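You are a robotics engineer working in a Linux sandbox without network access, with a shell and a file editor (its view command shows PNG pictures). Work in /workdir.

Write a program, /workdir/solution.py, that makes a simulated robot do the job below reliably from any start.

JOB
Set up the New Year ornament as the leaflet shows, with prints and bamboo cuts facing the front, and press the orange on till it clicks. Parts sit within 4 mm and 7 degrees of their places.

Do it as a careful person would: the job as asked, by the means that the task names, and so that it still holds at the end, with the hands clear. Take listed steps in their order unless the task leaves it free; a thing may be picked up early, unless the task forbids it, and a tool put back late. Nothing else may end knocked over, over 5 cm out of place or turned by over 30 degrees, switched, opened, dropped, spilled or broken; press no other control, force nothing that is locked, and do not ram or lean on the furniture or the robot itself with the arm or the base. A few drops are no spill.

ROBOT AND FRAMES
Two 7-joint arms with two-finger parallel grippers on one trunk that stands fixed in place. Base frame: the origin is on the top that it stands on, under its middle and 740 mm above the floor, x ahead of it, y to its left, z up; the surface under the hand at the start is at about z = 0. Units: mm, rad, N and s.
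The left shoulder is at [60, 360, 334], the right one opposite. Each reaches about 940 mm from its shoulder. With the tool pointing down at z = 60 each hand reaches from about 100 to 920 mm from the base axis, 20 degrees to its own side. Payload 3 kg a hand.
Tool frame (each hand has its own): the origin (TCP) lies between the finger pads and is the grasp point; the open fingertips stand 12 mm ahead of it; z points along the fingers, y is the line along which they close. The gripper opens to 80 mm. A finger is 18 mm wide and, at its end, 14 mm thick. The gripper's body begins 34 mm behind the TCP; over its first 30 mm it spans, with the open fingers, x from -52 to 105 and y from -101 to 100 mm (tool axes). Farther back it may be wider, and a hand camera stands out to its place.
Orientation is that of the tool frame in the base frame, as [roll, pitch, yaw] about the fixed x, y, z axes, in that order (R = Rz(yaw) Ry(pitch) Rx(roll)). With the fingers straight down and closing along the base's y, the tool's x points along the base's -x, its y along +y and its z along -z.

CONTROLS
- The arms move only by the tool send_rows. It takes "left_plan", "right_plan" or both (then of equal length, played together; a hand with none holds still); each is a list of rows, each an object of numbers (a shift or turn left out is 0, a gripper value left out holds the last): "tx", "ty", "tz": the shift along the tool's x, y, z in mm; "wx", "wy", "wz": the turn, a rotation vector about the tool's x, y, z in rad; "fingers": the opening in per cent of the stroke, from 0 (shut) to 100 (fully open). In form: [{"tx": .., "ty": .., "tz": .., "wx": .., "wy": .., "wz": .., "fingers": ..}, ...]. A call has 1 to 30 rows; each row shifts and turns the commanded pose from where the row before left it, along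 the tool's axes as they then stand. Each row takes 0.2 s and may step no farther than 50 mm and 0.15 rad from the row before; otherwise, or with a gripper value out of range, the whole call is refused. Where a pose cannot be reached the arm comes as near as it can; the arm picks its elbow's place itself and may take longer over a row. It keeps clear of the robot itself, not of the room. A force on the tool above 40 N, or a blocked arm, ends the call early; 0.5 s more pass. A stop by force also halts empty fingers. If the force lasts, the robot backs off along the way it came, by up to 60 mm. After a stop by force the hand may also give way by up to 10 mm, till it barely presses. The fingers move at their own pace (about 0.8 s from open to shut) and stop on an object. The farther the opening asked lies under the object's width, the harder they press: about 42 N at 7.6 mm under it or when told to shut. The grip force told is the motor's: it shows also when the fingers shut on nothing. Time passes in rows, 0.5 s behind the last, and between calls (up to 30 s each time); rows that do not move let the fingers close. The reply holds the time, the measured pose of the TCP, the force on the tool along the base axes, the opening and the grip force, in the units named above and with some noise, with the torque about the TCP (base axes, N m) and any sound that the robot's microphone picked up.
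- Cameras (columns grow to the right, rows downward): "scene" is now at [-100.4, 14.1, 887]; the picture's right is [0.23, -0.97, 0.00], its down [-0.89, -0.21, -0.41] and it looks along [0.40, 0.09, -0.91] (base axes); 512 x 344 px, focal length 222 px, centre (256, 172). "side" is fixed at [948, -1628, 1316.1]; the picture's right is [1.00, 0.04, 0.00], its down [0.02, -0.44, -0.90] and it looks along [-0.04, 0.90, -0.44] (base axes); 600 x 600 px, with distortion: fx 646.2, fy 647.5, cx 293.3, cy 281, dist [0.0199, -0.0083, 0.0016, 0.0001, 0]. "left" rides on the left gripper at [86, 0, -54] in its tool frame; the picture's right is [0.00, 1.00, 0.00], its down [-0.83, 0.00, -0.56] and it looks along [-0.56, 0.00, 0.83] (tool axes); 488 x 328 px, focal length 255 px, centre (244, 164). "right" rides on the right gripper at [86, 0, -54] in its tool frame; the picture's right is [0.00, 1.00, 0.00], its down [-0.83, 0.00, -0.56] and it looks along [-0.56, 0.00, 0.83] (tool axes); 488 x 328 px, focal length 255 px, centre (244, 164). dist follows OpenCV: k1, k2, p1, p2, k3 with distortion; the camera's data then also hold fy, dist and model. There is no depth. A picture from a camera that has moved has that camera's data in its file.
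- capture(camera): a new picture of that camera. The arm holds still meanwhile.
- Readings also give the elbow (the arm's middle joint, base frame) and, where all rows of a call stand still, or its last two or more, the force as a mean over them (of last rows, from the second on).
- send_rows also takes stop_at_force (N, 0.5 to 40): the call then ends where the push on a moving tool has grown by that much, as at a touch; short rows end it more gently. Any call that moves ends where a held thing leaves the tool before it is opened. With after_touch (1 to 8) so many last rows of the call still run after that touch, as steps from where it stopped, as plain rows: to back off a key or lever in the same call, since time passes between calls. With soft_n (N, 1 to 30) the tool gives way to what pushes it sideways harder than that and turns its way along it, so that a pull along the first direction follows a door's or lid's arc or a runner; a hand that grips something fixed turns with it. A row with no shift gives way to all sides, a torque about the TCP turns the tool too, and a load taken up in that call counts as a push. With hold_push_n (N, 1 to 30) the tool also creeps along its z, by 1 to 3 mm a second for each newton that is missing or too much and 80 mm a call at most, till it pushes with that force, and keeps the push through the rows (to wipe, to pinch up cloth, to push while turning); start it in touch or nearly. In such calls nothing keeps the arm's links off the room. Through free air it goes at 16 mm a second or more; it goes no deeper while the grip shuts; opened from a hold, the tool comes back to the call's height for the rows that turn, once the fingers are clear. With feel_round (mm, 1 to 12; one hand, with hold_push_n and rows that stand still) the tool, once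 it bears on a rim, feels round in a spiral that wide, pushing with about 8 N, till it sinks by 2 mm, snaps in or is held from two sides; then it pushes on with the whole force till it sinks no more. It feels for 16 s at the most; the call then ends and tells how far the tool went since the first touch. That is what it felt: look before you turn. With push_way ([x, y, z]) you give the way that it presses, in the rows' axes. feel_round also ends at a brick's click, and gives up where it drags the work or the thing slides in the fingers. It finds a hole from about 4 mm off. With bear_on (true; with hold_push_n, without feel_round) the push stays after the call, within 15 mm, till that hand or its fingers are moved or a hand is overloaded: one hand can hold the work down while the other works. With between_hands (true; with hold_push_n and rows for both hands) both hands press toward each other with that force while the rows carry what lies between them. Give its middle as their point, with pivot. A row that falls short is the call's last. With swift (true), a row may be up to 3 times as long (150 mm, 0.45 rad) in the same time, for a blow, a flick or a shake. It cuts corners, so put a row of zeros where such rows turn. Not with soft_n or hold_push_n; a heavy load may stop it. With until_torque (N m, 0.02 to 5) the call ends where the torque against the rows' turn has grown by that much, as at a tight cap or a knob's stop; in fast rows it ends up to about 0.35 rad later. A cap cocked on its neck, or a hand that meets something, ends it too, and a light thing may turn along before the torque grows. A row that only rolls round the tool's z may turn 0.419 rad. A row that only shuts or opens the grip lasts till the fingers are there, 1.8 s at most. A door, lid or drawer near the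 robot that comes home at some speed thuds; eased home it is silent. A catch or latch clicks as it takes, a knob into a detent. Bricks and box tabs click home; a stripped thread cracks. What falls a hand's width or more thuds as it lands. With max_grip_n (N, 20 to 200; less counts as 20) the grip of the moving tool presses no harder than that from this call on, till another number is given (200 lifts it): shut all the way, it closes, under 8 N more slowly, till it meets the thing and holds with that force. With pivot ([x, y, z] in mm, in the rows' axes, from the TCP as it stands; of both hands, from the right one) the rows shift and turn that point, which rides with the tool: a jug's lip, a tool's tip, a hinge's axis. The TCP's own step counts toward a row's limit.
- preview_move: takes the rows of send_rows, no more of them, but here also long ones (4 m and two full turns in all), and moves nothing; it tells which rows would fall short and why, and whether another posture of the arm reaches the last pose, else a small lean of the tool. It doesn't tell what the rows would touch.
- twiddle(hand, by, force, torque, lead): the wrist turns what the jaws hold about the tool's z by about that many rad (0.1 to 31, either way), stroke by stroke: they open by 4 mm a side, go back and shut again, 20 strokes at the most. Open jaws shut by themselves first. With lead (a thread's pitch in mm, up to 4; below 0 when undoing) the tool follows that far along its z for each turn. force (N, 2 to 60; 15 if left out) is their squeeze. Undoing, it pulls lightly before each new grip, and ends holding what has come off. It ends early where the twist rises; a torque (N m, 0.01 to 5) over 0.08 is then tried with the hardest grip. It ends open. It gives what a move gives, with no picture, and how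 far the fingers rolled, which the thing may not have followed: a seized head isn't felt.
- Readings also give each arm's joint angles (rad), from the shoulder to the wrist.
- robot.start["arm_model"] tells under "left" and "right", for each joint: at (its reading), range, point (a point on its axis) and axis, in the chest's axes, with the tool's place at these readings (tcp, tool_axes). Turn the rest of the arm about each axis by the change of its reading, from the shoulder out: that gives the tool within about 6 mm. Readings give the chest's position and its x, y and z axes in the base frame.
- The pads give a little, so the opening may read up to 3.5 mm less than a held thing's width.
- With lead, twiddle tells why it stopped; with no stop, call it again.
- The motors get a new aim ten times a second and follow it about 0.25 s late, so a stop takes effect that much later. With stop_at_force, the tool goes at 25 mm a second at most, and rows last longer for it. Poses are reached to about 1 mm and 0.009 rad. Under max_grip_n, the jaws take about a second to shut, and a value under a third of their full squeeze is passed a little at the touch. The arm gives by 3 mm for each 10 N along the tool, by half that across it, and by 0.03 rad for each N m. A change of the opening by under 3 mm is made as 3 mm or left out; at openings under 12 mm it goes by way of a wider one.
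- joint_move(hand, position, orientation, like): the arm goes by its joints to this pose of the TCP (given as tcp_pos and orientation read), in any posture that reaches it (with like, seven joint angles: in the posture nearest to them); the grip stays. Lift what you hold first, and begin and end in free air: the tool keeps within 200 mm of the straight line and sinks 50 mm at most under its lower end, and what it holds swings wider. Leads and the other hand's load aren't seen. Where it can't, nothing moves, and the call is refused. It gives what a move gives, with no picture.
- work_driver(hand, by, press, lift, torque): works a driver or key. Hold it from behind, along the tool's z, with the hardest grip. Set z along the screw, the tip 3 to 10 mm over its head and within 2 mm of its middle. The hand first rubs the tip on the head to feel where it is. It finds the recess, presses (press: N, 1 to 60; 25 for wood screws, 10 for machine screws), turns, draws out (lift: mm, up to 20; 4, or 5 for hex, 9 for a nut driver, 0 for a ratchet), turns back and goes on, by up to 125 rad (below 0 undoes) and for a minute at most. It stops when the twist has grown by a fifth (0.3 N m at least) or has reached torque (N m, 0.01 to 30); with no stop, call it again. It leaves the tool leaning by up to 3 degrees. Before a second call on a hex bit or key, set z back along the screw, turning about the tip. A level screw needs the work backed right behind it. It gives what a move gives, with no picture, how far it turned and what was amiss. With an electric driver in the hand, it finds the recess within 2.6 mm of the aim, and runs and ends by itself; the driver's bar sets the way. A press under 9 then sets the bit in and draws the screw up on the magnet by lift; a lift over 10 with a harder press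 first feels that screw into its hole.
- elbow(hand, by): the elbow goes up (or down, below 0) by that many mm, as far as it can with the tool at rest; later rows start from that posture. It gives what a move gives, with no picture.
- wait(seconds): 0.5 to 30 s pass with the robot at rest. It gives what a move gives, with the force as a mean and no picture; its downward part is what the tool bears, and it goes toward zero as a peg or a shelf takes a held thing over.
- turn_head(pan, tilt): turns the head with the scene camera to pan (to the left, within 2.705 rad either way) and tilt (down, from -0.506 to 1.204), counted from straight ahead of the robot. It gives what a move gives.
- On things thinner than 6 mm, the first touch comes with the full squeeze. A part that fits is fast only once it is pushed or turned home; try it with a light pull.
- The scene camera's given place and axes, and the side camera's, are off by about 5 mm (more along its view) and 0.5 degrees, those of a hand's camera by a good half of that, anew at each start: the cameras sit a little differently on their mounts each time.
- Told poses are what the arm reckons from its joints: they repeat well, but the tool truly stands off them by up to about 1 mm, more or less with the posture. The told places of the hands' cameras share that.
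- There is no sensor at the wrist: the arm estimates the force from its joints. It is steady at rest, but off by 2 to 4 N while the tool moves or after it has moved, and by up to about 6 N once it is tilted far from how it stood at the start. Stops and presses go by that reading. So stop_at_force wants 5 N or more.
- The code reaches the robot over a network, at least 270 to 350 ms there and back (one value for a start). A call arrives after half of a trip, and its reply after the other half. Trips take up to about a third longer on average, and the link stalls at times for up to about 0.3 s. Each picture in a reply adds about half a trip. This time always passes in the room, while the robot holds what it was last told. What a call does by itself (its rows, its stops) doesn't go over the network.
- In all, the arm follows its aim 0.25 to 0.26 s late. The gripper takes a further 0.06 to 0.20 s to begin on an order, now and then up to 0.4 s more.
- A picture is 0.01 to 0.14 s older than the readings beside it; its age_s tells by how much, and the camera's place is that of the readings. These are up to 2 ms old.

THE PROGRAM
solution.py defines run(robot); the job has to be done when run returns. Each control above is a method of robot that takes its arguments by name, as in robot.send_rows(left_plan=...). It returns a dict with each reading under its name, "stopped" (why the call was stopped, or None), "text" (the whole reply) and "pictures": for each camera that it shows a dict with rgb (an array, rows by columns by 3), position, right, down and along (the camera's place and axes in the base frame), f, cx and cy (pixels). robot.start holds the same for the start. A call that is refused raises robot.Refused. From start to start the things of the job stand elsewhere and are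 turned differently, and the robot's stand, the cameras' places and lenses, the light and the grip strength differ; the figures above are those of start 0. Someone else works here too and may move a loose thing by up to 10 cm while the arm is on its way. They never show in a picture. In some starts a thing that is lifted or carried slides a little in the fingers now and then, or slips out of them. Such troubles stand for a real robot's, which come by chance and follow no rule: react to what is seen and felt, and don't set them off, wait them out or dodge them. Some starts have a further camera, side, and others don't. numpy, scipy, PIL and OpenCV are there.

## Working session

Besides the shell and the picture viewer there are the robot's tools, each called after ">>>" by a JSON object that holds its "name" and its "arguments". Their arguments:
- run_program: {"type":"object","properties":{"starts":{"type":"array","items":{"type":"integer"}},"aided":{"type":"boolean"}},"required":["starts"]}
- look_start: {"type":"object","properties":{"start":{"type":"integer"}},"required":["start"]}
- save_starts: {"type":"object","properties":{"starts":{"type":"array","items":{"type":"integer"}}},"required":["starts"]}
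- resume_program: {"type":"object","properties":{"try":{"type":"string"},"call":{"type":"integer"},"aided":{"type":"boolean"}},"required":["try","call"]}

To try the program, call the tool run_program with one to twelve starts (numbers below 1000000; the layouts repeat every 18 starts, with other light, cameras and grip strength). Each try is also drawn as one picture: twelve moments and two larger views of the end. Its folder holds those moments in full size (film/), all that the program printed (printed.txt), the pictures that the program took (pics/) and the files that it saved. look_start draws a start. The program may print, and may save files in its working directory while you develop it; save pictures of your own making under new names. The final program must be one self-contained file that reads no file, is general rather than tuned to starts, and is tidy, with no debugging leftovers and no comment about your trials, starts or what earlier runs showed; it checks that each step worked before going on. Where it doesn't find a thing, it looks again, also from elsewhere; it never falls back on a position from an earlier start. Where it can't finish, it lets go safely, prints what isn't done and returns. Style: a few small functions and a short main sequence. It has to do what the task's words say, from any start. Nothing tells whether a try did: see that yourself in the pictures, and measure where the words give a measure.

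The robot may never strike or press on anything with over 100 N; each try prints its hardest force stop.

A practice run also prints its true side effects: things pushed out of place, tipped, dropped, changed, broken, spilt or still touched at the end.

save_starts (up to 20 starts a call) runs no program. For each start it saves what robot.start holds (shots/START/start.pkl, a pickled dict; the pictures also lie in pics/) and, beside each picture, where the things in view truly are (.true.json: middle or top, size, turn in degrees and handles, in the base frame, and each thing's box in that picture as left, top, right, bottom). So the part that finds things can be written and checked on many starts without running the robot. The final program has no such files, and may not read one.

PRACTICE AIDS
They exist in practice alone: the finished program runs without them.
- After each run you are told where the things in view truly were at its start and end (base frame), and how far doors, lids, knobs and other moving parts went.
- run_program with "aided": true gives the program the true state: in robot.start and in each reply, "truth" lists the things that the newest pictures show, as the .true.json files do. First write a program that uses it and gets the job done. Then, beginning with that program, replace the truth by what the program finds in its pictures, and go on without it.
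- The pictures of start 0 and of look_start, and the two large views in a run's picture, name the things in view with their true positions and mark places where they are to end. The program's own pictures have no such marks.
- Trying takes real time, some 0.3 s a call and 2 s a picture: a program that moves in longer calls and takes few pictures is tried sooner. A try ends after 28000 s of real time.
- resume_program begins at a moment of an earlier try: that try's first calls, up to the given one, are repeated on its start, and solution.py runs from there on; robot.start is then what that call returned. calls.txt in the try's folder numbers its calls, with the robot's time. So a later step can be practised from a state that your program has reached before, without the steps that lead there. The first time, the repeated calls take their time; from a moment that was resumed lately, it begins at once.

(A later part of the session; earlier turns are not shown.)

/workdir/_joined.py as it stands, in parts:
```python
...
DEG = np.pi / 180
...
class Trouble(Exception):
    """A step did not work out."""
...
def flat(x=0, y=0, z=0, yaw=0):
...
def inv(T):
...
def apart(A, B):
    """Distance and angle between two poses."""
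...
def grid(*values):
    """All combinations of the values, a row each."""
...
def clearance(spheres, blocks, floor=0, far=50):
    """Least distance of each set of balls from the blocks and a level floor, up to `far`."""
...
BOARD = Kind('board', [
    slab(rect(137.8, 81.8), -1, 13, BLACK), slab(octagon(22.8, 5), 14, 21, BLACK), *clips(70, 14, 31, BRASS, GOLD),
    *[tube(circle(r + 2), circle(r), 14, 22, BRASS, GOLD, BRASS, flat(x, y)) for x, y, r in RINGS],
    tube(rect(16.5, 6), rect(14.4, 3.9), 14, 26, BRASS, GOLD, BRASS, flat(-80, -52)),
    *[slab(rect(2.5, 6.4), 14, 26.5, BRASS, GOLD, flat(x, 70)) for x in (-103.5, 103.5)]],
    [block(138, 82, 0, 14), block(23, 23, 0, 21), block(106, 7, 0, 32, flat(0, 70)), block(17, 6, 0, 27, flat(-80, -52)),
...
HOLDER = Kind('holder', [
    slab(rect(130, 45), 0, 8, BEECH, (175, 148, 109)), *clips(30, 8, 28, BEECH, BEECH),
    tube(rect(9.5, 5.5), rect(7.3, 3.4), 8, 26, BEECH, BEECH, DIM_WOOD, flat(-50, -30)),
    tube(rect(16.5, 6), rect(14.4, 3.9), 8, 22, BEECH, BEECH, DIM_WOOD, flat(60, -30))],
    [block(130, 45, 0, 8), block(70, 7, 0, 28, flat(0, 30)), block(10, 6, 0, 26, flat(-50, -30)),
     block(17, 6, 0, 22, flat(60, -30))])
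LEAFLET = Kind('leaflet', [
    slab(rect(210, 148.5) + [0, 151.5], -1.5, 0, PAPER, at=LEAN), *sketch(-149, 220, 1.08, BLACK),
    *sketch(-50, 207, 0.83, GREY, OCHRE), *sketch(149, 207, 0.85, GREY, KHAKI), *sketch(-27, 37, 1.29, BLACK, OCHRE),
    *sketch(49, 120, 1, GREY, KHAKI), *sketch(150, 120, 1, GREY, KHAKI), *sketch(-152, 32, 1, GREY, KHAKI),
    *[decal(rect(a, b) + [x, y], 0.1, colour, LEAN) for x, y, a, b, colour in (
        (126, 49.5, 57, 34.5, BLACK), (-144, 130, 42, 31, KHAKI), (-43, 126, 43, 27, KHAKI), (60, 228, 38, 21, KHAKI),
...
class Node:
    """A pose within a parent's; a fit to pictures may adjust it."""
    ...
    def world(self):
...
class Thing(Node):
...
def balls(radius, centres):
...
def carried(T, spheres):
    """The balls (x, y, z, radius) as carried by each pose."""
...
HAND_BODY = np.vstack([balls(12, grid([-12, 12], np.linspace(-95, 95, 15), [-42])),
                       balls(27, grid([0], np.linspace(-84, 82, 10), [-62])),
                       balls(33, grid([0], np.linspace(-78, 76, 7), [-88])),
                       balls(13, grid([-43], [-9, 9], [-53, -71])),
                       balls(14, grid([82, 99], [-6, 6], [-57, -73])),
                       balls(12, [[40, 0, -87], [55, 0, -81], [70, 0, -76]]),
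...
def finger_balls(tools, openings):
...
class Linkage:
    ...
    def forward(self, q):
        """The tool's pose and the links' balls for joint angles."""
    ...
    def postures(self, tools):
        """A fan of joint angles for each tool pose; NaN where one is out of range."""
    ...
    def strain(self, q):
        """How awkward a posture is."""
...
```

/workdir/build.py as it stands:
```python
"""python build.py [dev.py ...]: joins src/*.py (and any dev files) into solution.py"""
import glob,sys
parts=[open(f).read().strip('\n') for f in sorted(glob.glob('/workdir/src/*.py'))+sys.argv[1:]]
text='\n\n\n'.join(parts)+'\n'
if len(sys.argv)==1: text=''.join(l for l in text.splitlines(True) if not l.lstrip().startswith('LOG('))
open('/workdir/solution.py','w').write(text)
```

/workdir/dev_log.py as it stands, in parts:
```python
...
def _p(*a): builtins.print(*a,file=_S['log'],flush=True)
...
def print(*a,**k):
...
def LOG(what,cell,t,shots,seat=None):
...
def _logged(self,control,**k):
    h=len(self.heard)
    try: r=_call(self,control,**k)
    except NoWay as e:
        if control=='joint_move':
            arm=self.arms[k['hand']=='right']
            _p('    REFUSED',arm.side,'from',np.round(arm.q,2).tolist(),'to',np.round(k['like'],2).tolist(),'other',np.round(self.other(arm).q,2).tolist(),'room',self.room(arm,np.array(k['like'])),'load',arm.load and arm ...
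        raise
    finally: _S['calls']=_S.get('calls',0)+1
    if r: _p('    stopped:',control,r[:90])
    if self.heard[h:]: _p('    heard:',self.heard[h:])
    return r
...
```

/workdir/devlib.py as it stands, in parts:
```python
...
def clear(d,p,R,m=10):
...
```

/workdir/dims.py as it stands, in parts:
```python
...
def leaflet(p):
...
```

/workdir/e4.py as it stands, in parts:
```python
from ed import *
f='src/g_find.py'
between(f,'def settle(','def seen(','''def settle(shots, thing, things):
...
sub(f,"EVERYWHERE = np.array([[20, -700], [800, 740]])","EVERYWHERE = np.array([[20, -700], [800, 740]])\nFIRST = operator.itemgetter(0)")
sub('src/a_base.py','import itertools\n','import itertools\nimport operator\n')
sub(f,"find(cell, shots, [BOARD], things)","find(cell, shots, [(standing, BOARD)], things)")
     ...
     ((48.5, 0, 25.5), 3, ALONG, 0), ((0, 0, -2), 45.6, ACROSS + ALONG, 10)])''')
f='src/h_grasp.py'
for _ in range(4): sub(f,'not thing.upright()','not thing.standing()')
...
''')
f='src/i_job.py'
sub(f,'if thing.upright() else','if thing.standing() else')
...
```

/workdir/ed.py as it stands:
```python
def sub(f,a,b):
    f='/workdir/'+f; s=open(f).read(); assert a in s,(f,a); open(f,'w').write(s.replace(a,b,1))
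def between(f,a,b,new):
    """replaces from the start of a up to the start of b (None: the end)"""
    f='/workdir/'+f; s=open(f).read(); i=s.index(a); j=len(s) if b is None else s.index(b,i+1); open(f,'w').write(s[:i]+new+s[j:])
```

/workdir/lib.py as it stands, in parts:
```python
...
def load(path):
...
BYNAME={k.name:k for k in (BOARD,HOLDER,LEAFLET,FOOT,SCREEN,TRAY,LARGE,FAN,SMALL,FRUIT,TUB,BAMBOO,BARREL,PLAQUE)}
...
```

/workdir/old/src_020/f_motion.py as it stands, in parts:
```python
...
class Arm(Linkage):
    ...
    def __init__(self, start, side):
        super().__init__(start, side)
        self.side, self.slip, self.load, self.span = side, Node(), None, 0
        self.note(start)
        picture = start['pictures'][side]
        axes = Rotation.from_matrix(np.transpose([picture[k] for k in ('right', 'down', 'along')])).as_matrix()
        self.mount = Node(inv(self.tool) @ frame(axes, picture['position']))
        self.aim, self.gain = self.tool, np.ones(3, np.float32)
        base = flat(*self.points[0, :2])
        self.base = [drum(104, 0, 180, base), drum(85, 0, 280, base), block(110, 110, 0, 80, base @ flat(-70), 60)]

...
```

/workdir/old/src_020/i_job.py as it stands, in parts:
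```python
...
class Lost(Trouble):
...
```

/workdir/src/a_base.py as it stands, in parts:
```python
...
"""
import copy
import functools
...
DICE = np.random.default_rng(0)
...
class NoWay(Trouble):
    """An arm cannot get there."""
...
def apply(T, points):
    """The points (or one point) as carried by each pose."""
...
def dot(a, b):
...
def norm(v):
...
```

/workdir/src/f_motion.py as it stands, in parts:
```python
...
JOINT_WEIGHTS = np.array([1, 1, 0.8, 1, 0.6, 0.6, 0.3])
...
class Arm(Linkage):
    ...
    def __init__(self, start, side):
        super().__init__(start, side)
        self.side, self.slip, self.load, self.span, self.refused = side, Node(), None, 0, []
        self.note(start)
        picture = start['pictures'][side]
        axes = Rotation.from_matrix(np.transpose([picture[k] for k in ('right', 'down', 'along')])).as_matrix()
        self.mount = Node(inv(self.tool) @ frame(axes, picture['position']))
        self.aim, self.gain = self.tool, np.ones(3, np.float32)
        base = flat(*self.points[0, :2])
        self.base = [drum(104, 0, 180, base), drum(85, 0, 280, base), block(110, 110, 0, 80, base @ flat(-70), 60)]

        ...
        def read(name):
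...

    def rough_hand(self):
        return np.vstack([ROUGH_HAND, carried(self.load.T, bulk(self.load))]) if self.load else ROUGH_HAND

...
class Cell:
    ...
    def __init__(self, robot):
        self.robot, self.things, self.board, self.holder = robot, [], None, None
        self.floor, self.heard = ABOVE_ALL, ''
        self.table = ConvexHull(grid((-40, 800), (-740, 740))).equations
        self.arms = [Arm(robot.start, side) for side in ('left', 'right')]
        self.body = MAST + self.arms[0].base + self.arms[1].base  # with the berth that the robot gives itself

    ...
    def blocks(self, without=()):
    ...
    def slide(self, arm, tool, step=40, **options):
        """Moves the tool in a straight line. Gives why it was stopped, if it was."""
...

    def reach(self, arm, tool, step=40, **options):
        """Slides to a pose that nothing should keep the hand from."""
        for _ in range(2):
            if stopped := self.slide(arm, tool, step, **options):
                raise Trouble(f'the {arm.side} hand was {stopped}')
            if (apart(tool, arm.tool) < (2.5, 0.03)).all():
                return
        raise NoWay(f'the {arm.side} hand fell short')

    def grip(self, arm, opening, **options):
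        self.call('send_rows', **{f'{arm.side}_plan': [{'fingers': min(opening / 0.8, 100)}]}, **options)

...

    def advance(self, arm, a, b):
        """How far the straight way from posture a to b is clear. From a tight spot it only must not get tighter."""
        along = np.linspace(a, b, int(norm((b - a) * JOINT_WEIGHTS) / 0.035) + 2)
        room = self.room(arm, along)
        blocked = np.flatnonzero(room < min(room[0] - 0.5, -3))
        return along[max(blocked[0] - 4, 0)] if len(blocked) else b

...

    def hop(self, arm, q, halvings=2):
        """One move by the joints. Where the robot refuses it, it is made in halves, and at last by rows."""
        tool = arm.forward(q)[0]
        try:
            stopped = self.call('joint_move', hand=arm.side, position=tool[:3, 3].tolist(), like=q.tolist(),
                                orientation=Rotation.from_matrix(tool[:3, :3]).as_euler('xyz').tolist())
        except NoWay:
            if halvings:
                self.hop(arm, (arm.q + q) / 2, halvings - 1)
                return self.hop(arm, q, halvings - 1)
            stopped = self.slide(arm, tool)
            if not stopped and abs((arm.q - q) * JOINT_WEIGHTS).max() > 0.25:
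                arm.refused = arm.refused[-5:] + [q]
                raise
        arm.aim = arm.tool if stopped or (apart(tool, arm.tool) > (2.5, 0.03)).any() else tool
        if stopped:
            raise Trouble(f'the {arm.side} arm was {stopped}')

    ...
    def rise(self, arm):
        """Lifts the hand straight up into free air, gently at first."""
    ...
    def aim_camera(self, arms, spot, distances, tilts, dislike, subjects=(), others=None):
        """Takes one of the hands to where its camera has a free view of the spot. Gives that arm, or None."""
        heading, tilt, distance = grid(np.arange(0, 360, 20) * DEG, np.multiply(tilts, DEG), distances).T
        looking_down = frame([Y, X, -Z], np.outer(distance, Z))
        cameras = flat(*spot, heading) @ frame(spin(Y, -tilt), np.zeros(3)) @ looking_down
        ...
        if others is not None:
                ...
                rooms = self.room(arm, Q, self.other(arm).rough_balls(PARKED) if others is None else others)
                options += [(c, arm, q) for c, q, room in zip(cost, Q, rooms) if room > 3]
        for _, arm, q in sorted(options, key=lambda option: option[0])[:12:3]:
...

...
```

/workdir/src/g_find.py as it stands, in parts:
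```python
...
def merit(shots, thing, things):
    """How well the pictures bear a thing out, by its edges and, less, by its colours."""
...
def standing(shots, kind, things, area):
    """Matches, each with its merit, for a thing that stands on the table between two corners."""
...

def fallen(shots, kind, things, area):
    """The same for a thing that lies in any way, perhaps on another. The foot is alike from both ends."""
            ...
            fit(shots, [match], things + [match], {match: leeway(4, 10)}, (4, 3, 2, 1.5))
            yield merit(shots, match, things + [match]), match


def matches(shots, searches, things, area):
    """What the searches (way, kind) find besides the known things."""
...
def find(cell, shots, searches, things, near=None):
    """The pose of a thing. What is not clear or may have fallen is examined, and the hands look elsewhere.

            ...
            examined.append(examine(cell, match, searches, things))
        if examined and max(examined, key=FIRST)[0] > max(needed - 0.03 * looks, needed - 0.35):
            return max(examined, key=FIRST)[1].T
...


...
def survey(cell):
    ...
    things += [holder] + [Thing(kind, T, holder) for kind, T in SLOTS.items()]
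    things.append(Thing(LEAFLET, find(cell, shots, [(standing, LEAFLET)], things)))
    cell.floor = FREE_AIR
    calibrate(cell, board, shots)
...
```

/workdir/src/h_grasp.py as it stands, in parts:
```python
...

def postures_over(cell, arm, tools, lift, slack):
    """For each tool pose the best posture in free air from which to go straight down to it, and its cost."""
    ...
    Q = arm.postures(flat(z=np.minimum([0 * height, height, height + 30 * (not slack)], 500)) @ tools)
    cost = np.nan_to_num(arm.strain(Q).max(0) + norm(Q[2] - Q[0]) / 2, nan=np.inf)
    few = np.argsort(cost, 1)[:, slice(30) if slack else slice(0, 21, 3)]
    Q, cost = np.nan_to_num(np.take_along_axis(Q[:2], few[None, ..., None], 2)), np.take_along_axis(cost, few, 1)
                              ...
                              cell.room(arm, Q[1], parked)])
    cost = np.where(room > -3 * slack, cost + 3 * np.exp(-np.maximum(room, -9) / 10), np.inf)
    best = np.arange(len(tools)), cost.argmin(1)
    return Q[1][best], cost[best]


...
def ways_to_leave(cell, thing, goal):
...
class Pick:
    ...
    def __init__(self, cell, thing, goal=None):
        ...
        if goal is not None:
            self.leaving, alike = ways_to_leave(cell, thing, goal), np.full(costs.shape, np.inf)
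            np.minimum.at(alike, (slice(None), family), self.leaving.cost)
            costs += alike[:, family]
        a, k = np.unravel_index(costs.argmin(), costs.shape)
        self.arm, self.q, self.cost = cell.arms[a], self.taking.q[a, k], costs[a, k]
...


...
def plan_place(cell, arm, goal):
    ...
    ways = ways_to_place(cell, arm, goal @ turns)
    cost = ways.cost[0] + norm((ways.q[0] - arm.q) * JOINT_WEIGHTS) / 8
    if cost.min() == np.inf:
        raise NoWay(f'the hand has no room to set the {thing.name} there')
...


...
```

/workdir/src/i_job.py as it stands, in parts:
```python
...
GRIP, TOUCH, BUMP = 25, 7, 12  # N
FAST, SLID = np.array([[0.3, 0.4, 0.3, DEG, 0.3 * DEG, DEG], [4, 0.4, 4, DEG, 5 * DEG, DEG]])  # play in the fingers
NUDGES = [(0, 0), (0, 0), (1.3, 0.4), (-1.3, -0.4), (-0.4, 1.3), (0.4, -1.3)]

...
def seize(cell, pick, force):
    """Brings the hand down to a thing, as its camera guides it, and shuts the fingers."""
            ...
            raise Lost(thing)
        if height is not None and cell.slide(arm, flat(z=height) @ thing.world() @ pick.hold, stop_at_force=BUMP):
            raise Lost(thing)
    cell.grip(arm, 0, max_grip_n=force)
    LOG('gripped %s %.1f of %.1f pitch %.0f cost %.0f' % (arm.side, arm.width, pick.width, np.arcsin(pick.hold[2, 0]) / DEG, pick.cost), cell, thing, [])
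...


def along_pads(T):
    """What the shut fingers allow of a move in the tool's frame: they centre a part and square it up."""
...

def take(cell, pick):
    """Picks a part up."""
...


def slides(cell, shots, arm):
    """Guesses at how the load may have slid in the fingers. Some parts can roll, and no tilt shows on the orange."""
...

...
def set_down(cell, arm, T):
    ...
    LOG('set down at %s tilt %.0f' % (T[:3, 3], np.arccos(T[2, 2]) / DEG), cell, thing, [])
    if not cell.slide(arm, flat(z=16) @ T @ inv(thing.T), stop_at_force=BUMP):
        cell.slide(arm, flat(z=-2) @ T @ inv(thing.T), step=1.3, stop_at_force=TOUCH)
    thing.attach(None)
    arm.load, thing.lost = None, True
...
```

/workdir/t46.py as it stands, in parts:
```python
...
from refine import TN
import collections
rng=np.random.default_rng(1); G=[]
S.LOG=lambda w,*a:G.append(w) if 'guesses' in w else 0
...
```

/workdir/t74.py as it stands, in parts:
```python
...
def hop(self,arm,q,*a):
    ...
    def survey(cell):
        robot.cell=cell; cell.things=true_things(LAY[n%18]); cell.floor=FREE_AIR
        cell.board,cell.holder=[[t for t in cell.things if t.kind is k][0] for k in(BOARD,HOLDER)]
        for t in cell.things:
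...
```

```bash
cd /workdir && export OMP_NUM_THREADS=1 OPENBLAS_NUM_THREADS=1 && python - <<'E'
from ed import *
between('src/f_motion.py','''    def advance(self, arm, a, b):''','''    def hop(self, arm''','''    def straying(self, arm, q):
        """How far each posture takes the load from where it is best carried: low, and over the table's open part."""
        if not arm.load:
            return 0 * q[..., 0]
        spot = apply(arm.forward(q)[0] @ arm.load.T, arm.load.shape.middle)
        under = balls(40, spot * [1, 1, 0] + 30 * Z)[:, None]
        return np.maximum.reduce([spot[:, 2] - 270, (spot[:, :2] @ self.table[:, :2].T + self.table[:, 2]).max(1) + 90,
                                  -clearance(under, self.leaflet.blocks() + self.body, -np.inf, 0)])

    def advance(self, arm, a, b, stray):
        """How far the straight way from posture a to b is clear. From a tight spot it only must not get tighter."""
        along = np.linspace(a, b, int(norm((b - a) * JOINT_WEIGHTS) / 0.035) + 2)
        room = self.room(arm, along)
        blocked = np.flatnonzero((room < min(room[0] - 0.5, -3)) | (self.straying(arm, along) > stray))
        return along[max(blocked[0] - 4, 0)] if len(blocked) else b

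    def route(self, arm, goal):
        """Postures from here to the goal, with a clear straight way between each two.

        Ways grow from both ends till they meet. The longer that takes, the farther the load may stray."""
        trees, target, least = ([[arm.q]], [[goal]]), goal, self.straying(arm, np.array([arm.q, goal])).max()
        for turn in range(900):
            stray = least + 15 + turn ** 2 / 300
            for tree in trees[::(-1) ** turn]:
                way = tree[norm((np.array([way[-1] for way in tree]) - target) * JOINT_WEIGHTS).argmin()]
                end = self.advance(arm, way[-1], target, stray)
                tree.append(way + [end])
                met, target = end is target, end
            if met:
                return self.shorten(arm, trees[0][-1] + trees[1][-1][-2::-1], stray)
            target = tree[DICE.integers(len(tree))][-1] + DICE.normal(0, min(0.1 + turn / 60, 0.6), 7)
            target = np.clip(target, arm.low + 0.15, arm.high - 0.15)
        raise NoWay(f'the {arm.side} arm has no clear way')

    def shorten(self, arm, way, stray):
        """Leaves out the postures that a way can do without."""
        for k in range(len(way) - 1, 0, -1):
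            if k == 1 or self.advance(arm, way[0], way[k], stray) is way[k]:
                return way[:1] + self.shorten(arm, way[k:], stray)
        return way

''')
sub('src/f_motion.py','self.robot, self.things, self.board, self.holder = robot, [], None, None','self.robot, self.things, self.board, self.holder, self.leaflet = robot, [], None, None, None')
sub('src/g_find.py','''    things.append(Thing(LEAFLET, find(cell, shots, [(standing, LEAFLET)], things)))
''','''    cell.leaflet = Thing(LEAFLET, find(cell, shots, [(standing, LEAFLET)], things))
    things.append(cell.leaflet)
''')
sub('src/f_motion.py','''options += [(c, arm, q) for c, q, room in zip(cost, Q, rooms) if room > 3]''','''options += [(c + 3 * np.exp(-room / 10), arm, q) for c, q, room in zip(cost, Q, rooms) if room > 3]''')
sub('src/h_grasp.py','''    cost = np.nan_to_num(arm.strain(Q).max(0) + norm(Q[2] - Q[0]) / 2, nan=np.inf)
''','''    cost = arm.strain(Q).max(0) + norm(Q[2] - Q[0]) / 2 + bool(arm.load) * swing_cost(arm.q, Q[1])
    cost = np.nan_to_num(cost, nan=np.inf)
''')
sub('src/h_grasp.py','''    cost = np.where(room > -3 * slack, cost + 3 * np.exp(-np.maximum(room, -9) / 10), np.inf)
''','''    cost = np.where(room > -3 * slack, cost + 3 * np.exp(-np.maximum(room, -9) / 10) + arm.balking(Q[0]), np.inf)
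''')
sub('src/h_grasp.py','''def postures_over(''','''def swing_cost(a, b):
    """The dislike for carrying a part between two postures."""
    return 0.3 * dot((a - b) * JOINT_WEIGHTS, (a - b) * JOINT_WEIGHTS)


def postures_over(''')
sub('src/h_grasp.py','''            self.leaving, alike = ways_to_leave(cell, thing, goal), np.full(costs.shape, np.inf)
            np.minimum.at(alike, (slice(None), family), self.leaving.cost)
            costs += alike[:, family]
''','''            leaving = self.leaving = ways_to_leave(cell, thing, goal)
            for a, k in np.argwhere(costs < np.inf):
                alike = a, family == family[k]
                costs[a, k] += (leaving.cost[alike] + swing_cost(self.taking.q[a, k], leaving.q[alike])).min()
''')
sub('src/h_grasp.py','''    cost = ways.cost[0] + norm((ways.q[0] - arm.q) * JOINT_WEIGHTS) / 8
''','''    cost = ways.cost[0]
''')
sub('src/f_motion.py','''    def rough_hand(self):''','''    def balking(self, q):
        """The dislike for postures with the wrist beside the arm's own base, or where the arm has fallen short."""
        def wrist(q):
            return self.forward(q)[1][..., 13, :2]
        return (np.exp(np.minimum(240 - norm(wrist(q) - self.points[0, :2]), 60) / 20)
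                + sum(8 * np.exp(-(norm(wrist(q) - wrist(p)) / 60) ** 2) for p in self.refused))

    def rough_hand(self):''')
sub('src/f_motion.py','''                arm.refused = arm.refused[-5:] + [q]
''','''                arm.refused.append(q)
''')
sub('src/f_motion.py','''self.slip, self.load, self.span, self.refused = side, Node(), None, 0, []''','''self.slip, self.load, self.span, self.refused = side, Node(), None, 0, collections.deque(maxlen=6)''')
sub('src/a_base.py','import copy','import collections\nimport copy')
for f in('t34.py','t74.py','t69.py','t68.py'):
    sub(f,"cell.board,cell.holder=[[","cell.board,cell.holder,cell.leaflet=[["); s=open(f).read(); open(f,'w').write(s.replace("in(BOARD,HOLDER)]","in(BOARD,HOLDER,LEAFLET)]"))
E
(timeout 570 python t74.py 1 2 4 7 9 13 > o2.txt 2>&1 &) ; timeout 570 python t74.py 14 15 16 17 3 5; sleep 10; cat o2.txt
```

```text
L14 carries 14 hops 3.1 max 5 | z mean 196 max 282 | bad 1% board 46% tilt>45 5% | rmin 244 | moves 393, 44s
L15 carries 13 hops 2.8 max 4 | z mean 187 max 277 | bad 2% board 53% tilt>45 3% | rmin 262 | moves 367, 43s
L16 carries 13 hops 2.8 max 7 | z mean 183 max 263 | bad 2% board 51% tilt>45 4% | rmin 282 | moves 358, 39s
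L17 carries 13 hops 3.1 max 5 | z mean 200 max 274 | bad 0% board 50% tilt>45 0% | rmin 265 | moves 361, 48s
   None shift from [419.  36.] 2 to [397.35  48.5 ] 2 force [0. 0. 0.]
L3 carries 13 hops 2.8 max 5 | z mean 179 max 272 | bad 0% board 53% tilt>45 6% | rmin 268 | moves 353, 40s
   barrel aside to [400. 240.]
L5 carries 14 hops 3.2 max 7 | z mean 188 max 286 | bad 1% board 43% tilt>45 0% | rmin 266 | moves 413, 55s
Trying another view, as no clear way.
Trying another view, as no clear way.
Trying another view, as no clear way.
L1 carries 13 hops 2.9 max 6 | z mean 189 max 261 | bad 0% board 53% tilt>45 2% | rmin 278 | moves 344, 69s
L2 carries 13 hops 2.8 max 6 | z mean 193 max 275 | bad 2% board 50% tilt>45 3% | rmin 278 | moves 377, 44s
L4 carries 13 hops 2.9 max 5 | z mean 189 max 277 | bad 0% board 49% tilt>45 1% | rmin 348 | moves 369, 40s
   None shift from [166. 121.] -84 to [276. 121.] -84 force [0. 0. 0.]
Trying another view, as no clear way.
L7 carries 13 hops 3.4 max 6 | z mean 186 max 279 | bad 0% board 53% tilt>45 0% | rmin 249 | moves 378, 55s
L9 carries 13 hops 2.2 max 4 | z mean 191 max 267 | bad 0% board 62% tilt>45 0% | rmin 309 | moves 345, 37s
```

```bash
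cd /workdir && export OMP_NUM_THREADS=1 OPENBLAS_NUM_THREADS=1 && python - <<'E'
from ed import *
sub('src/f_motion.py','''self.slip, self.load, self.span, self.refused = side, Node(), None, 0, collections.deque(maxlen=6)''','''self.slip, self.load, self.span = side, Node(), None, 0
        self.refused, self.balked = collections.deque(maxlen=6), collections.deque(maxlen=6)  # postures''')
sub('src/f_motion.py','/ 60) ** 2) for p in self.refused))','/ 60) ** 2) for p in self.balked))')
between('src/f_motion.py','    def reach(self','    def grip(self','''    def reach(self, arm, tool, step=40, suspect=None, **options):
        """Slides to a pose that nothing should keep the hand from. If something does, the suspect is looked for."""
        for _ in range(2):
            if stopped := self.slide(arm, tool, step, **options):
                break
            if (apart(tool, arm.tool) < (2.5, 0.03)).all():
                return
        if stopped and 'blocked' not in stopped:
            raise Lost(suspect) if suspect else Trouble(f'the {arm.side} hand was {stopped}')
        arm.balked.append(arm.q)
        raise NoWay(f'the {arm.side} hand fell short')

''')
sub('src/i_job.py','''        if height is not None and cell.slide(arm, flat(z=height) @ thing.world() @ pick.hold, stop_at_force=BUMP):
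            raise Lost(thing)
''','''        if height is not None:
            cell.reach(arm, flat(z=height) @ thing.world() @ pick.hold, suspect=thing, stop_at_force=BUMP)
''')
sub('src/i_job.py','''    if not cell.slide(arm, flat(z=16) @ T @ inv(thing.T), stop_at_force=BUMP):
        cell.slide(arm, flat(z=-2) @ T @ inv(thing.T), step=1.3, stop_at_force=TOUCH)
''','''    cell.reach(arm, flat(z=24) @ T @ inv(thing.T), stop_at_force=BUMP)
    cell.slide(arm, flat(z=-2) @ T @ inv(thing.T), step=1.3, stop_at_force=TOUCH)
''')
between('src/i_job.py','def take(cell, pick):','def slides(','''def draw_out(cell, arm):
    """Slides the held part, just off the ground, from under whatever would be in the way of lifting it."""
    spheres = np.vstack([carried(arm.load.world(), balls(0, arm.load.shape.dots[:300])),
                         carried(arm.tool, HAND_BODY), finger_balls(arm.tool, arm.width)])
    distance, heading = grid((0, 12, 24, 36, 50, 70), range(0, 360, 20)).T
    share, height = np.r_[0.2, 0.4, 0.6, 0.8, [1] * 16], np.r_[[2] * 4, np.arange(2, 80, 5)]
    ways = flat(np.outer(distance * np.cos(heading * DEG), share), np.outer(distance * np.sin(heading * DEG), share), height)
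    pinch = np.maximum(2 - clearance(carried(ways, spheres), cell.blocks(), -np.inf, 2), 0).sum(1)
    LOG('draw out %.0f, pinch %.1f -> %.1f' % (distance[np.argmin(pinch + distance / 15)], pinch[0], pinch[np.argmin(pinch + distance / 15)]), cell, None, None)
    cell.reach(arm, flat(z=2) @ arm.aim)
    cell.slide(arm, ways[np.argmin(pinch + distance / 15), 4] @ flat(z=-2) @ arm.aim, step=4, stop_at_force=TOUCH)


def take(cell, pick):
    """Picks a part up."""
    arm, thing = pick.arm, pick.thing
    seize(cell, pick, GRIP)
    lying = not thing.standing()
    thing.T = along_pads(inv(arm.tool) @ thing.world() @ pick.hold) @ inv(pick.hold)
    thing.parent, arm.slip.T, arm.load, arm.span = arm.slip, np.eye(4), thing, pick.width
    if lying:
        draw_out(cell, arm)
    cell.rise(arm)


''')
sub('src/g_find.py','''            yield merit(shots, match, things + [match]), match


def matches''','''            yield merit(shots, match, things + [match]) - unlikelihood(match, things), match


def matches''')
sub('src/g_find.py','''def fallen(shots''','''def unlikelihood(match, things):
    """What speaks against a pose: that it reaches into known things, or that it touches nothing."""
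    dots = carried(match.T, balls(0, match.shape.dots[:400]))
    room = clearance(dots[:, None], [b for thing in things for b in thing.blocks()])
    return 2 * np.mean(room < -3) + max(room.min() - 5, 0) / 20


def fallen(shots''')
sub('src/g_find.py','max(needed - 0.03 * looks, needed - 0.35)','needed - 0.35 * min(looks / 12, 1) ** 2')
E
cat t67.py | cut -c1-220 | head -40; ls runs/024_start19 | head -5
```

```text
from lib import *
for p in (-60,-30,0,30,60):
    T=flat(0,0,20)@pose(turn=(0,p*DEG,0))@DOWN
    print(p,clearance(carried(T[None],HAND_BODY),[]), apply(T,np.array([86,0,-54.])))
calls.txt
film
film.png
log.txt
pics
```

```bash
cd /workdir && ls runs/024_start19 | grep pkl | head -4; cut -c1-260 t64.py | head -24; echo; cut -c1-260 t65.py | head -12
```

```text
s002.pkl
s003.pkl
s004.pkl
s006.pkl
import pickle,numpy as np,itertools
R=pickle.load(open('o63.pkl','rb')); res=[]
def test(Q):
    bad=[]
    for name,run,n,u,H in R:
        if (run[9:],n) in (('46',7),('20',23),('20',65),('22',31),('19',25)): continue
        up,f,m,sc,ar,d,t,low=H.T; k=Q(up,f,m,sc,ar,low).argmax(); tt=u['tilt'] if name!='foot' else min(u['tilt'],180-u['tilt'])
        if d[k]>4 or abs(t[k]-tt)>8: bad.append('%s%s:%d d%.0f t%.0f/%d'%(name[:3],run[9:],n,d[k],t[k],tt))
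    return bad
for b,c,bonus,pen in itertools.product((0,.5,1),(0,.02,.05,.1,.2),(0,.05,.1,.2),(0,1)):
    def Q(up,f,m,sc,ar,low):
        q=f-b*m+c*sc; return q+abs(q)*bonus*up-1000*pen*(low<-3)
    bad=test(Q); res.append((len(bad),b,c,bonus,pen,bad))
for r in sorted(res)[:14]: print(r)
print()
for w,bonus,pen in itertools.product((.25,.5,1),(.05,.1,.2),(0,1)):
    print(w,bonus,pen,test(lambda up,f,m,sc,ar,low:f/(f+m+15)+w*sc/(ar+50)+bonus*up-pen*(low<-3)))

from lib import *
for f in sorted(glob.glob('o60_far_*.pkl')):
    for name,run,n,u,A,B in pickle.load(open(f,'rb')):
        k=BYNAME[name]; H=[(m,norm(apply(T,k.shape.middle)-u['centre'])) for m,T,c in A+B]
        print('%s %s:%d %.2f/%.2f'%(name[:5],run[9:],n,max([m for m,d in H if d<30]+[0]),max([m for m,d in H if d>=30]+[0])),end='; ')
```

```bash
cd /workdir && export OMP_NUM_THREADS=1 OPENBLAS_NUM_THREADS=1 && cat > t75.py <<'E'
from lib import *
for f in sorted(glob.glob('o60_near_*.pkl')):
    for name,run,n,u,A,B in pickle.load(open(f,'rb')):
        k=BYNAME[name]; D=pickle.load(open('%s/s%03d.pkl'%(run if '/' in run else 'runs/'+run,n),'rb')); things=[Thing(BYNAME[a],T) for i,(a,T) in enumerate(D['things']) if i!=D['thing']]
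        H=[(m,norm(apply(T,k.shape.middle)-u['centre']),unlikelihood(Thing(k,T),things)) for m,T,c in A+B]
        g=[h for h in H if h[1]<5]
        print('%s %s:%d %.2f-%.2f'%(name[:5],run[-2:],n,*(max(g)[::2] if g else (0,0))),end='; ')
E
python t75.py; echo; (timeout 400 python t68.py 2 2 "tub barrel large mochi" > o2.txt 2>&1 &) ; timeout 400 python t74.py 0 7 12 14; cat o2.txt
```

```text
foot 19:43 0.97-0.00; foot 20:29 0.97-0.00; foot 22:13 0.74-0.00; foot 23:35 0.57-0.03; foot 27:35 0.87-0.00; foot 45:25 0.73-0.00; foot 46:7 0.32-0.00; foot 49:34 1.32-0.00; tray 19:19 0.64-0.00; tray 20:13 0.76-0.00; tray 21:35 1.41-0.04; tray 22:19 1.11-0.00; tray 23:21 1.11-0.00; tray 26:8 1.13-0.04; tray 27:13 1.14-0.07; tray 31:24 1.18-0.00; tray 38:36 1.06-0.00; tray 45:45 1.07-0.00; tray 46:13 1.40-0.00; bambo 19:13 1.22-0.00; bambo 19:31 1.24-0.00; bambo 20:35 1.10-0.00; bambo 21:14 1.22-0.00; bambo 22:57 1.29-0.00; bambo 26:48 1.02-0.00; bambo 26:54 1.14-0.09; bambo 27:27 1.36-0.00; bambo 38:21 1.00-0.00; bambo 38:42 1.10-0.00; bambo 45:31 1.15-0.00; bambo 45:57 1.33-0.00; bambo 46:37 1.23-0.00; bambo 46:43 1.25-0.12; bambo 49:28 1.15-0.00; plaqu 20:23 0.56-0.00; plaqu 22:31 0.67-0.09; plaqu 23:14 1.12-0.00; plaqu 26:14 1.08-0.00; plaqu 27:21 1.24-0.00; plaqu 45:37 1.03-0.00; plaqu 46:61 1.32-0.00; plaqu 49:19 1.17-0.00; small 19:51 1.21-0.00; small 21:8 1.36-0.00; small 22:7 1.16-0.01; small 23:68 1.37-0.00; small 27:41 1.38-0.00; small 31:7 1.14-0.00; small 45:7 1.12-0.00; small 46:25 1.15-0.00; small 49:54 1.38-0.00; large 20:53 1.39-0.00; large 22:39 1.30-0.00; large 23:8 1.29-0.00; large 26:35 1.34-0.00; large 27:7 1.33-0.00; large 31:30 1.41-0.00; large 38:27 0.98-0.01; large 46:31 1.18-0.00; large 49:60 1.27-0.00; orang 19:25 1.31-0.00; orang 20:59 1.33-0.00; orang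 21:28 1.31-0.00; orang 22:51 1.17-0.00; orang 23:41 1.10-0.00; orang 27:47 1.41-0.00; orang 38:50 0.78-0.00; orang 45:13 1.29-0.00; orang 46:67 1.34-0.00; tub 19:37 1.27-0.00; tub 19:63 1.25-0.00; tub 20:7 1.36-0.00; tub 20:65 1.33-0.00; tub 21:21 1.26-0.00; tub 22:25 1.26-0.00; tub 23:54 1.30-0.00; tub 23:61 1.08-0.00; tub 26:28 1.21-0.00; tub 31:18 1.35-0.00; tub 38:7 1.18-0.00; tub 38:56 1.10-0.00; tub 45:19 1.32-0.00; tub 45:51 1.19-0.00; tub 46:19 1.31-0.00; tub 46:49 1.26-0.00; tub 49:13 1.43-0.17; barre 20:41 1.21-0.00; barre 22:45 1.26-0.00; barre 26:61 1.16-0.00; barre 38:13 0.88-0.00; 
   None shift from [237. 103.] 134 to [262. 103.] 159 force [0. 0. 0.]
   bamboo aside to [440. 400.]
L0 carries 14 hops 3.2 max 5 | z mean 190 max 290 | bad 0% board 42% tilt>45 3% | rmin 237 | moves 397, 85s
   None shift from [166. 121.] -84 to [276. 121.] -84 force [0. 0. 0.]
Trying another view, as no clear way.
L7 carries 13 hops 3.4 max 6 | z mean 190 max 271 | bad 1% board 50% tilt>45 5% | rmin 249 | moves 380, 57s
   None shift from [254. -71.] -6 to [292.11 -49.  ] -18 force [0. 0. 0.]
   bamboo aside to [360. 160.]
L12 carries 14 hops 3.6 max 5 | z mean 200 max 299 | bad 6% board 45% tilt>45 2% | rmin 270 | moves 407, 121s
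L14 carries 14 hops 3.2 max 6 | z mean 194 max 273 | bad 0% board 45% tilt>45 2% | rmin 244 | moves 399, 41s
large mochi 151 0 55^-2 ok 9s | 70^-2 ok 10s
tub 180 0 90^-2,0^-2 ok 19s | 90^-2,0^-2 ok 16s
tub 90 0 5^-2 ok 9s | 5^-2 ok 11s
barrel 180 None 90^-2,0^-2 ok 18s | 85^7,0^-2 ok 16s
barrel 86 None 0^-2 ok 8s | 0^-2 ok 7s
```

```bash
cd /workdir && ls runs/025_start63 | grep -v "^s[0-9]"; ls runs/025_start63/film | tail -4; grep -v -E "^Trying|REFUSED|stopped" runs/025_start63/log.txt | grep -A1 -B1 " fan " | grep -v "^--" | cut -c1-150 | sed -n '5,62p'
```

```text
calls.txt
film
film.png
log.txt
pics
printed.txt
solution.py
08_881s.png
09_1035s.png
10_1278s.png
11_1472s.png
 45 c283 t1013 fan take merit 1.34 r0.93/247 miss   
 46 c286 t1016 fan take merit 1.33 r0.97/287 miss   
 47 c289 t1019 fan take merit 1.31 r0.87/363 miss   
 48 c290 t1023 fan gripped right 3.0 of 3.0 pitch 10 cost 3  miss   
        guesses [108.  98. 103.  85.  89.] 
 49 c297 t1046 fan watch merit 1.08 r0.83/238 miss [ 0.5 58.1  0.2  0.1]  slip [ 0. -0. -0.  0.  0.  0.]
        guesses [88. 96. 86. 95. 95.] 
 50 c303 t1075 fan watch merit 0.88 r0.67/168 l0.92/133 miss [ 0.4 38.8  0.3  0.1]  slip [ 0.1 -0.  -0.1  0.   0.   0. ]
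        guesses [76. 86. 88. 86. 88.] 
 51 c307 t1091 fan watch merit 0.88 r0.74/168 l0.88/119 miss [ 2.9 21.9  1.5  0.1]  slip [0.8 0.  0.2 0.  1.5 0. ]
        guesses [86. 86. 87. 86. 85.] 
 52 c311 t1105 fan watch merit 0.87 r0.86/161 l0.79/120 miss [ 0.4 22.5  0.1  0.1]  slip [0.8 0.  0.2 0.  1.5 0. ]
 53 c313 t1116 fan inserted True [ 0.5 -0.8  1.6]  miss   
        guesses [78. 75. 75. 77. 63.] 
 54 c316 t1130 fan watch merit 0.78 r0.81/159 l0.78/119 miss [ 0.6 17.1  0.4  0. ]  slip [0.8 0.  0.2 0.  1.5 0. ]
        guesses [77. 79. 79. 82. 74.] 
 55 c321 t1155 fan watch merit 0.77 r0.83/163 l0.71/118 miss [ 0.3 20.9  0.1  0.1]  slip [0.8 0.  0.2 0.  1.5 0. ]
 56 c323 t1167 fan inserted True [-1.2 -1.1  2.8]  miss   
        guesses [93. 91. 91. 89. 88.] 
 57 c326 t1180 fan watch merit 0.92 r0.89/159 l0.81/119 miss [ 0.5 17.2  0.1  0.2]  slip [0.8 0.  0.2 0.  1.5 0. ]
        guesses [87. 90. 90. 89. 90.] 
 58 c331 t1204 fan watch merit 0.87 r0.88/158 l0.79/121 miss [ 0.4 21.1  0.1  0.2]  slip [0.8 0.  0.2 0.  1.5 0. ]
 59 c333 t1214 fan inserted True [-0.5 -0.8  0.7]  miss   
        guesses [83. 79. 80. 73. 78.] 
 60 c336 t1231 fan watch merit 0.83 r0.74/164 l0.81/118 miss [ 1.4 17.   0.1  0.2]  slip [0.8 0.  0.2 0.  1.5 0. ]
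        guesses [81. 82. 82. 81. 79.] 
 61 c341 t1253 fan watch merit 0.81 r0.85/164 l0.74/121 miss [ 0.5 21.5  0.1  0.2]  slip [0.8 0.  0.2 0.  1.5 0. ]
 62 c343 t1265 fan inserted True [-0.9 -1.8  0.9]  miss   
        guesses [85. 84. 85. 86. 83.] 
 63 c346 t1275 fan watch merit 0.84 r0.82/165 l0.81/116 miss [ 1.9 17.2  0.2  0.2]  slip [0.8 0.  0.2 0.  1.5 0. ]
        guesses [82. 87. 87. 86. 87.] 
 64 c351 t1296 fan watch merit 0.83 r0.77/170 l0.74/119 miss [ 0.5 20.9  0.1  0.2]  slip [0.8 0.  0.1 0.  1.4 0. ]
 65 c353 t1307 fan inserted True [-1.7 -1.   1.4]  miss   
        guesses [82. 78. 78. 79. 76.] 
 66 c356 t1323 fan watch merit 0.83 r0.80/168 l0.87/115 miss [ 1.9 17.2  0.1  0.2]  slip [0.8 0.  0.2 0.  1.4 0. ]
        guesses [83. 83. 82. 83. 82.] 
 67 c361 t1345 fan watch merit 0.83 r0.79/173 l0.74/121 miss [ 1.  21.2  0.1  0.1]  slip [0.8 0.  0.2 0.  1.4 0. ]
 68 c363 t1354 fan inserted True [-0.9 -1.6  0.2]  miss   
        guesses [84. 81. 81. 80. 83.] 
 69 c366 t1362 fan watch merit 0.84 r0.88/159 l0.80/119 miss [ 0.5 17.3  0.1  0.2]  slip [0.8 0.  0.1 0.  1.4 0. ]
        TROUBLE the fan does not go into its place c367
        guesses [83. 80. 81. 80. 77.] 
 70 c377 t1398 fan watch merit 0.83 r0.79/169 miss [ 0.3 58.6  0.2  0.2]  slip [0.8 0.  0.1 0.  1.4 0. ]
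        guesses [77. 92. 92. 93. 92.] 
 71 c386 t1426 fan watch merit 0.92 r0.79/243 l0.96/100 miss [ 3.4 39.   1.3  0.2]  slip [-0.2  0.  -0.8  0.   0.1 -0.1]
        guesses [95. 96. 95. 97. 96.] 
 72 c390 t1439 fan watch merit 0.93 r0.67/159 l0.96/110 miss [ 0.6 22.1  0.1  0.2]  slip [-0.1  0.  -0.8  0.   0.1 -0.1]
 73 c392 t1454 fan inserted False [ 0.3 -0.9  1.8]  miss   
        guesses [96. 95. 94. 94. 95.] 
 74 c395 t1465 fan watch merit 0.96 r0.80/220 l0.97/97 miss [0.4 1.1 0.2 0. ]  slip [-0.2  0.  -0.8  0.   0.1 -0.1]
        guesses [136.  79.  82.] 
 75 c401 t1485 fan verify merit 1.36 r0.88/242 l0.92/191 miss [0.2 0.2 0.4 0.2]  
 76 c414 t1507 small mochi take merit 1.31 r0.94/89 miss   
```

```bash
cd /workdir && python - <<'E'
from ed import *
sub('src/i_job.py','(-0.4, 1.3), (0.4, -1.3)]','(-0.4, 1.3), (0.4, -1.3), (2.6, 0), (-2.6, 0)]')
sub('dev_log.py',"    if r: _p('    stopped:',control,r[:90])","    if r: _p('    stopped:',control,r[:20],r[26:34],r[41:90])")
E
python build.py dev_log.py && python -c "import ast;ast.parse(open('solution.py').read())" && cp -r src old/src_026
```

```text
(no output)
```

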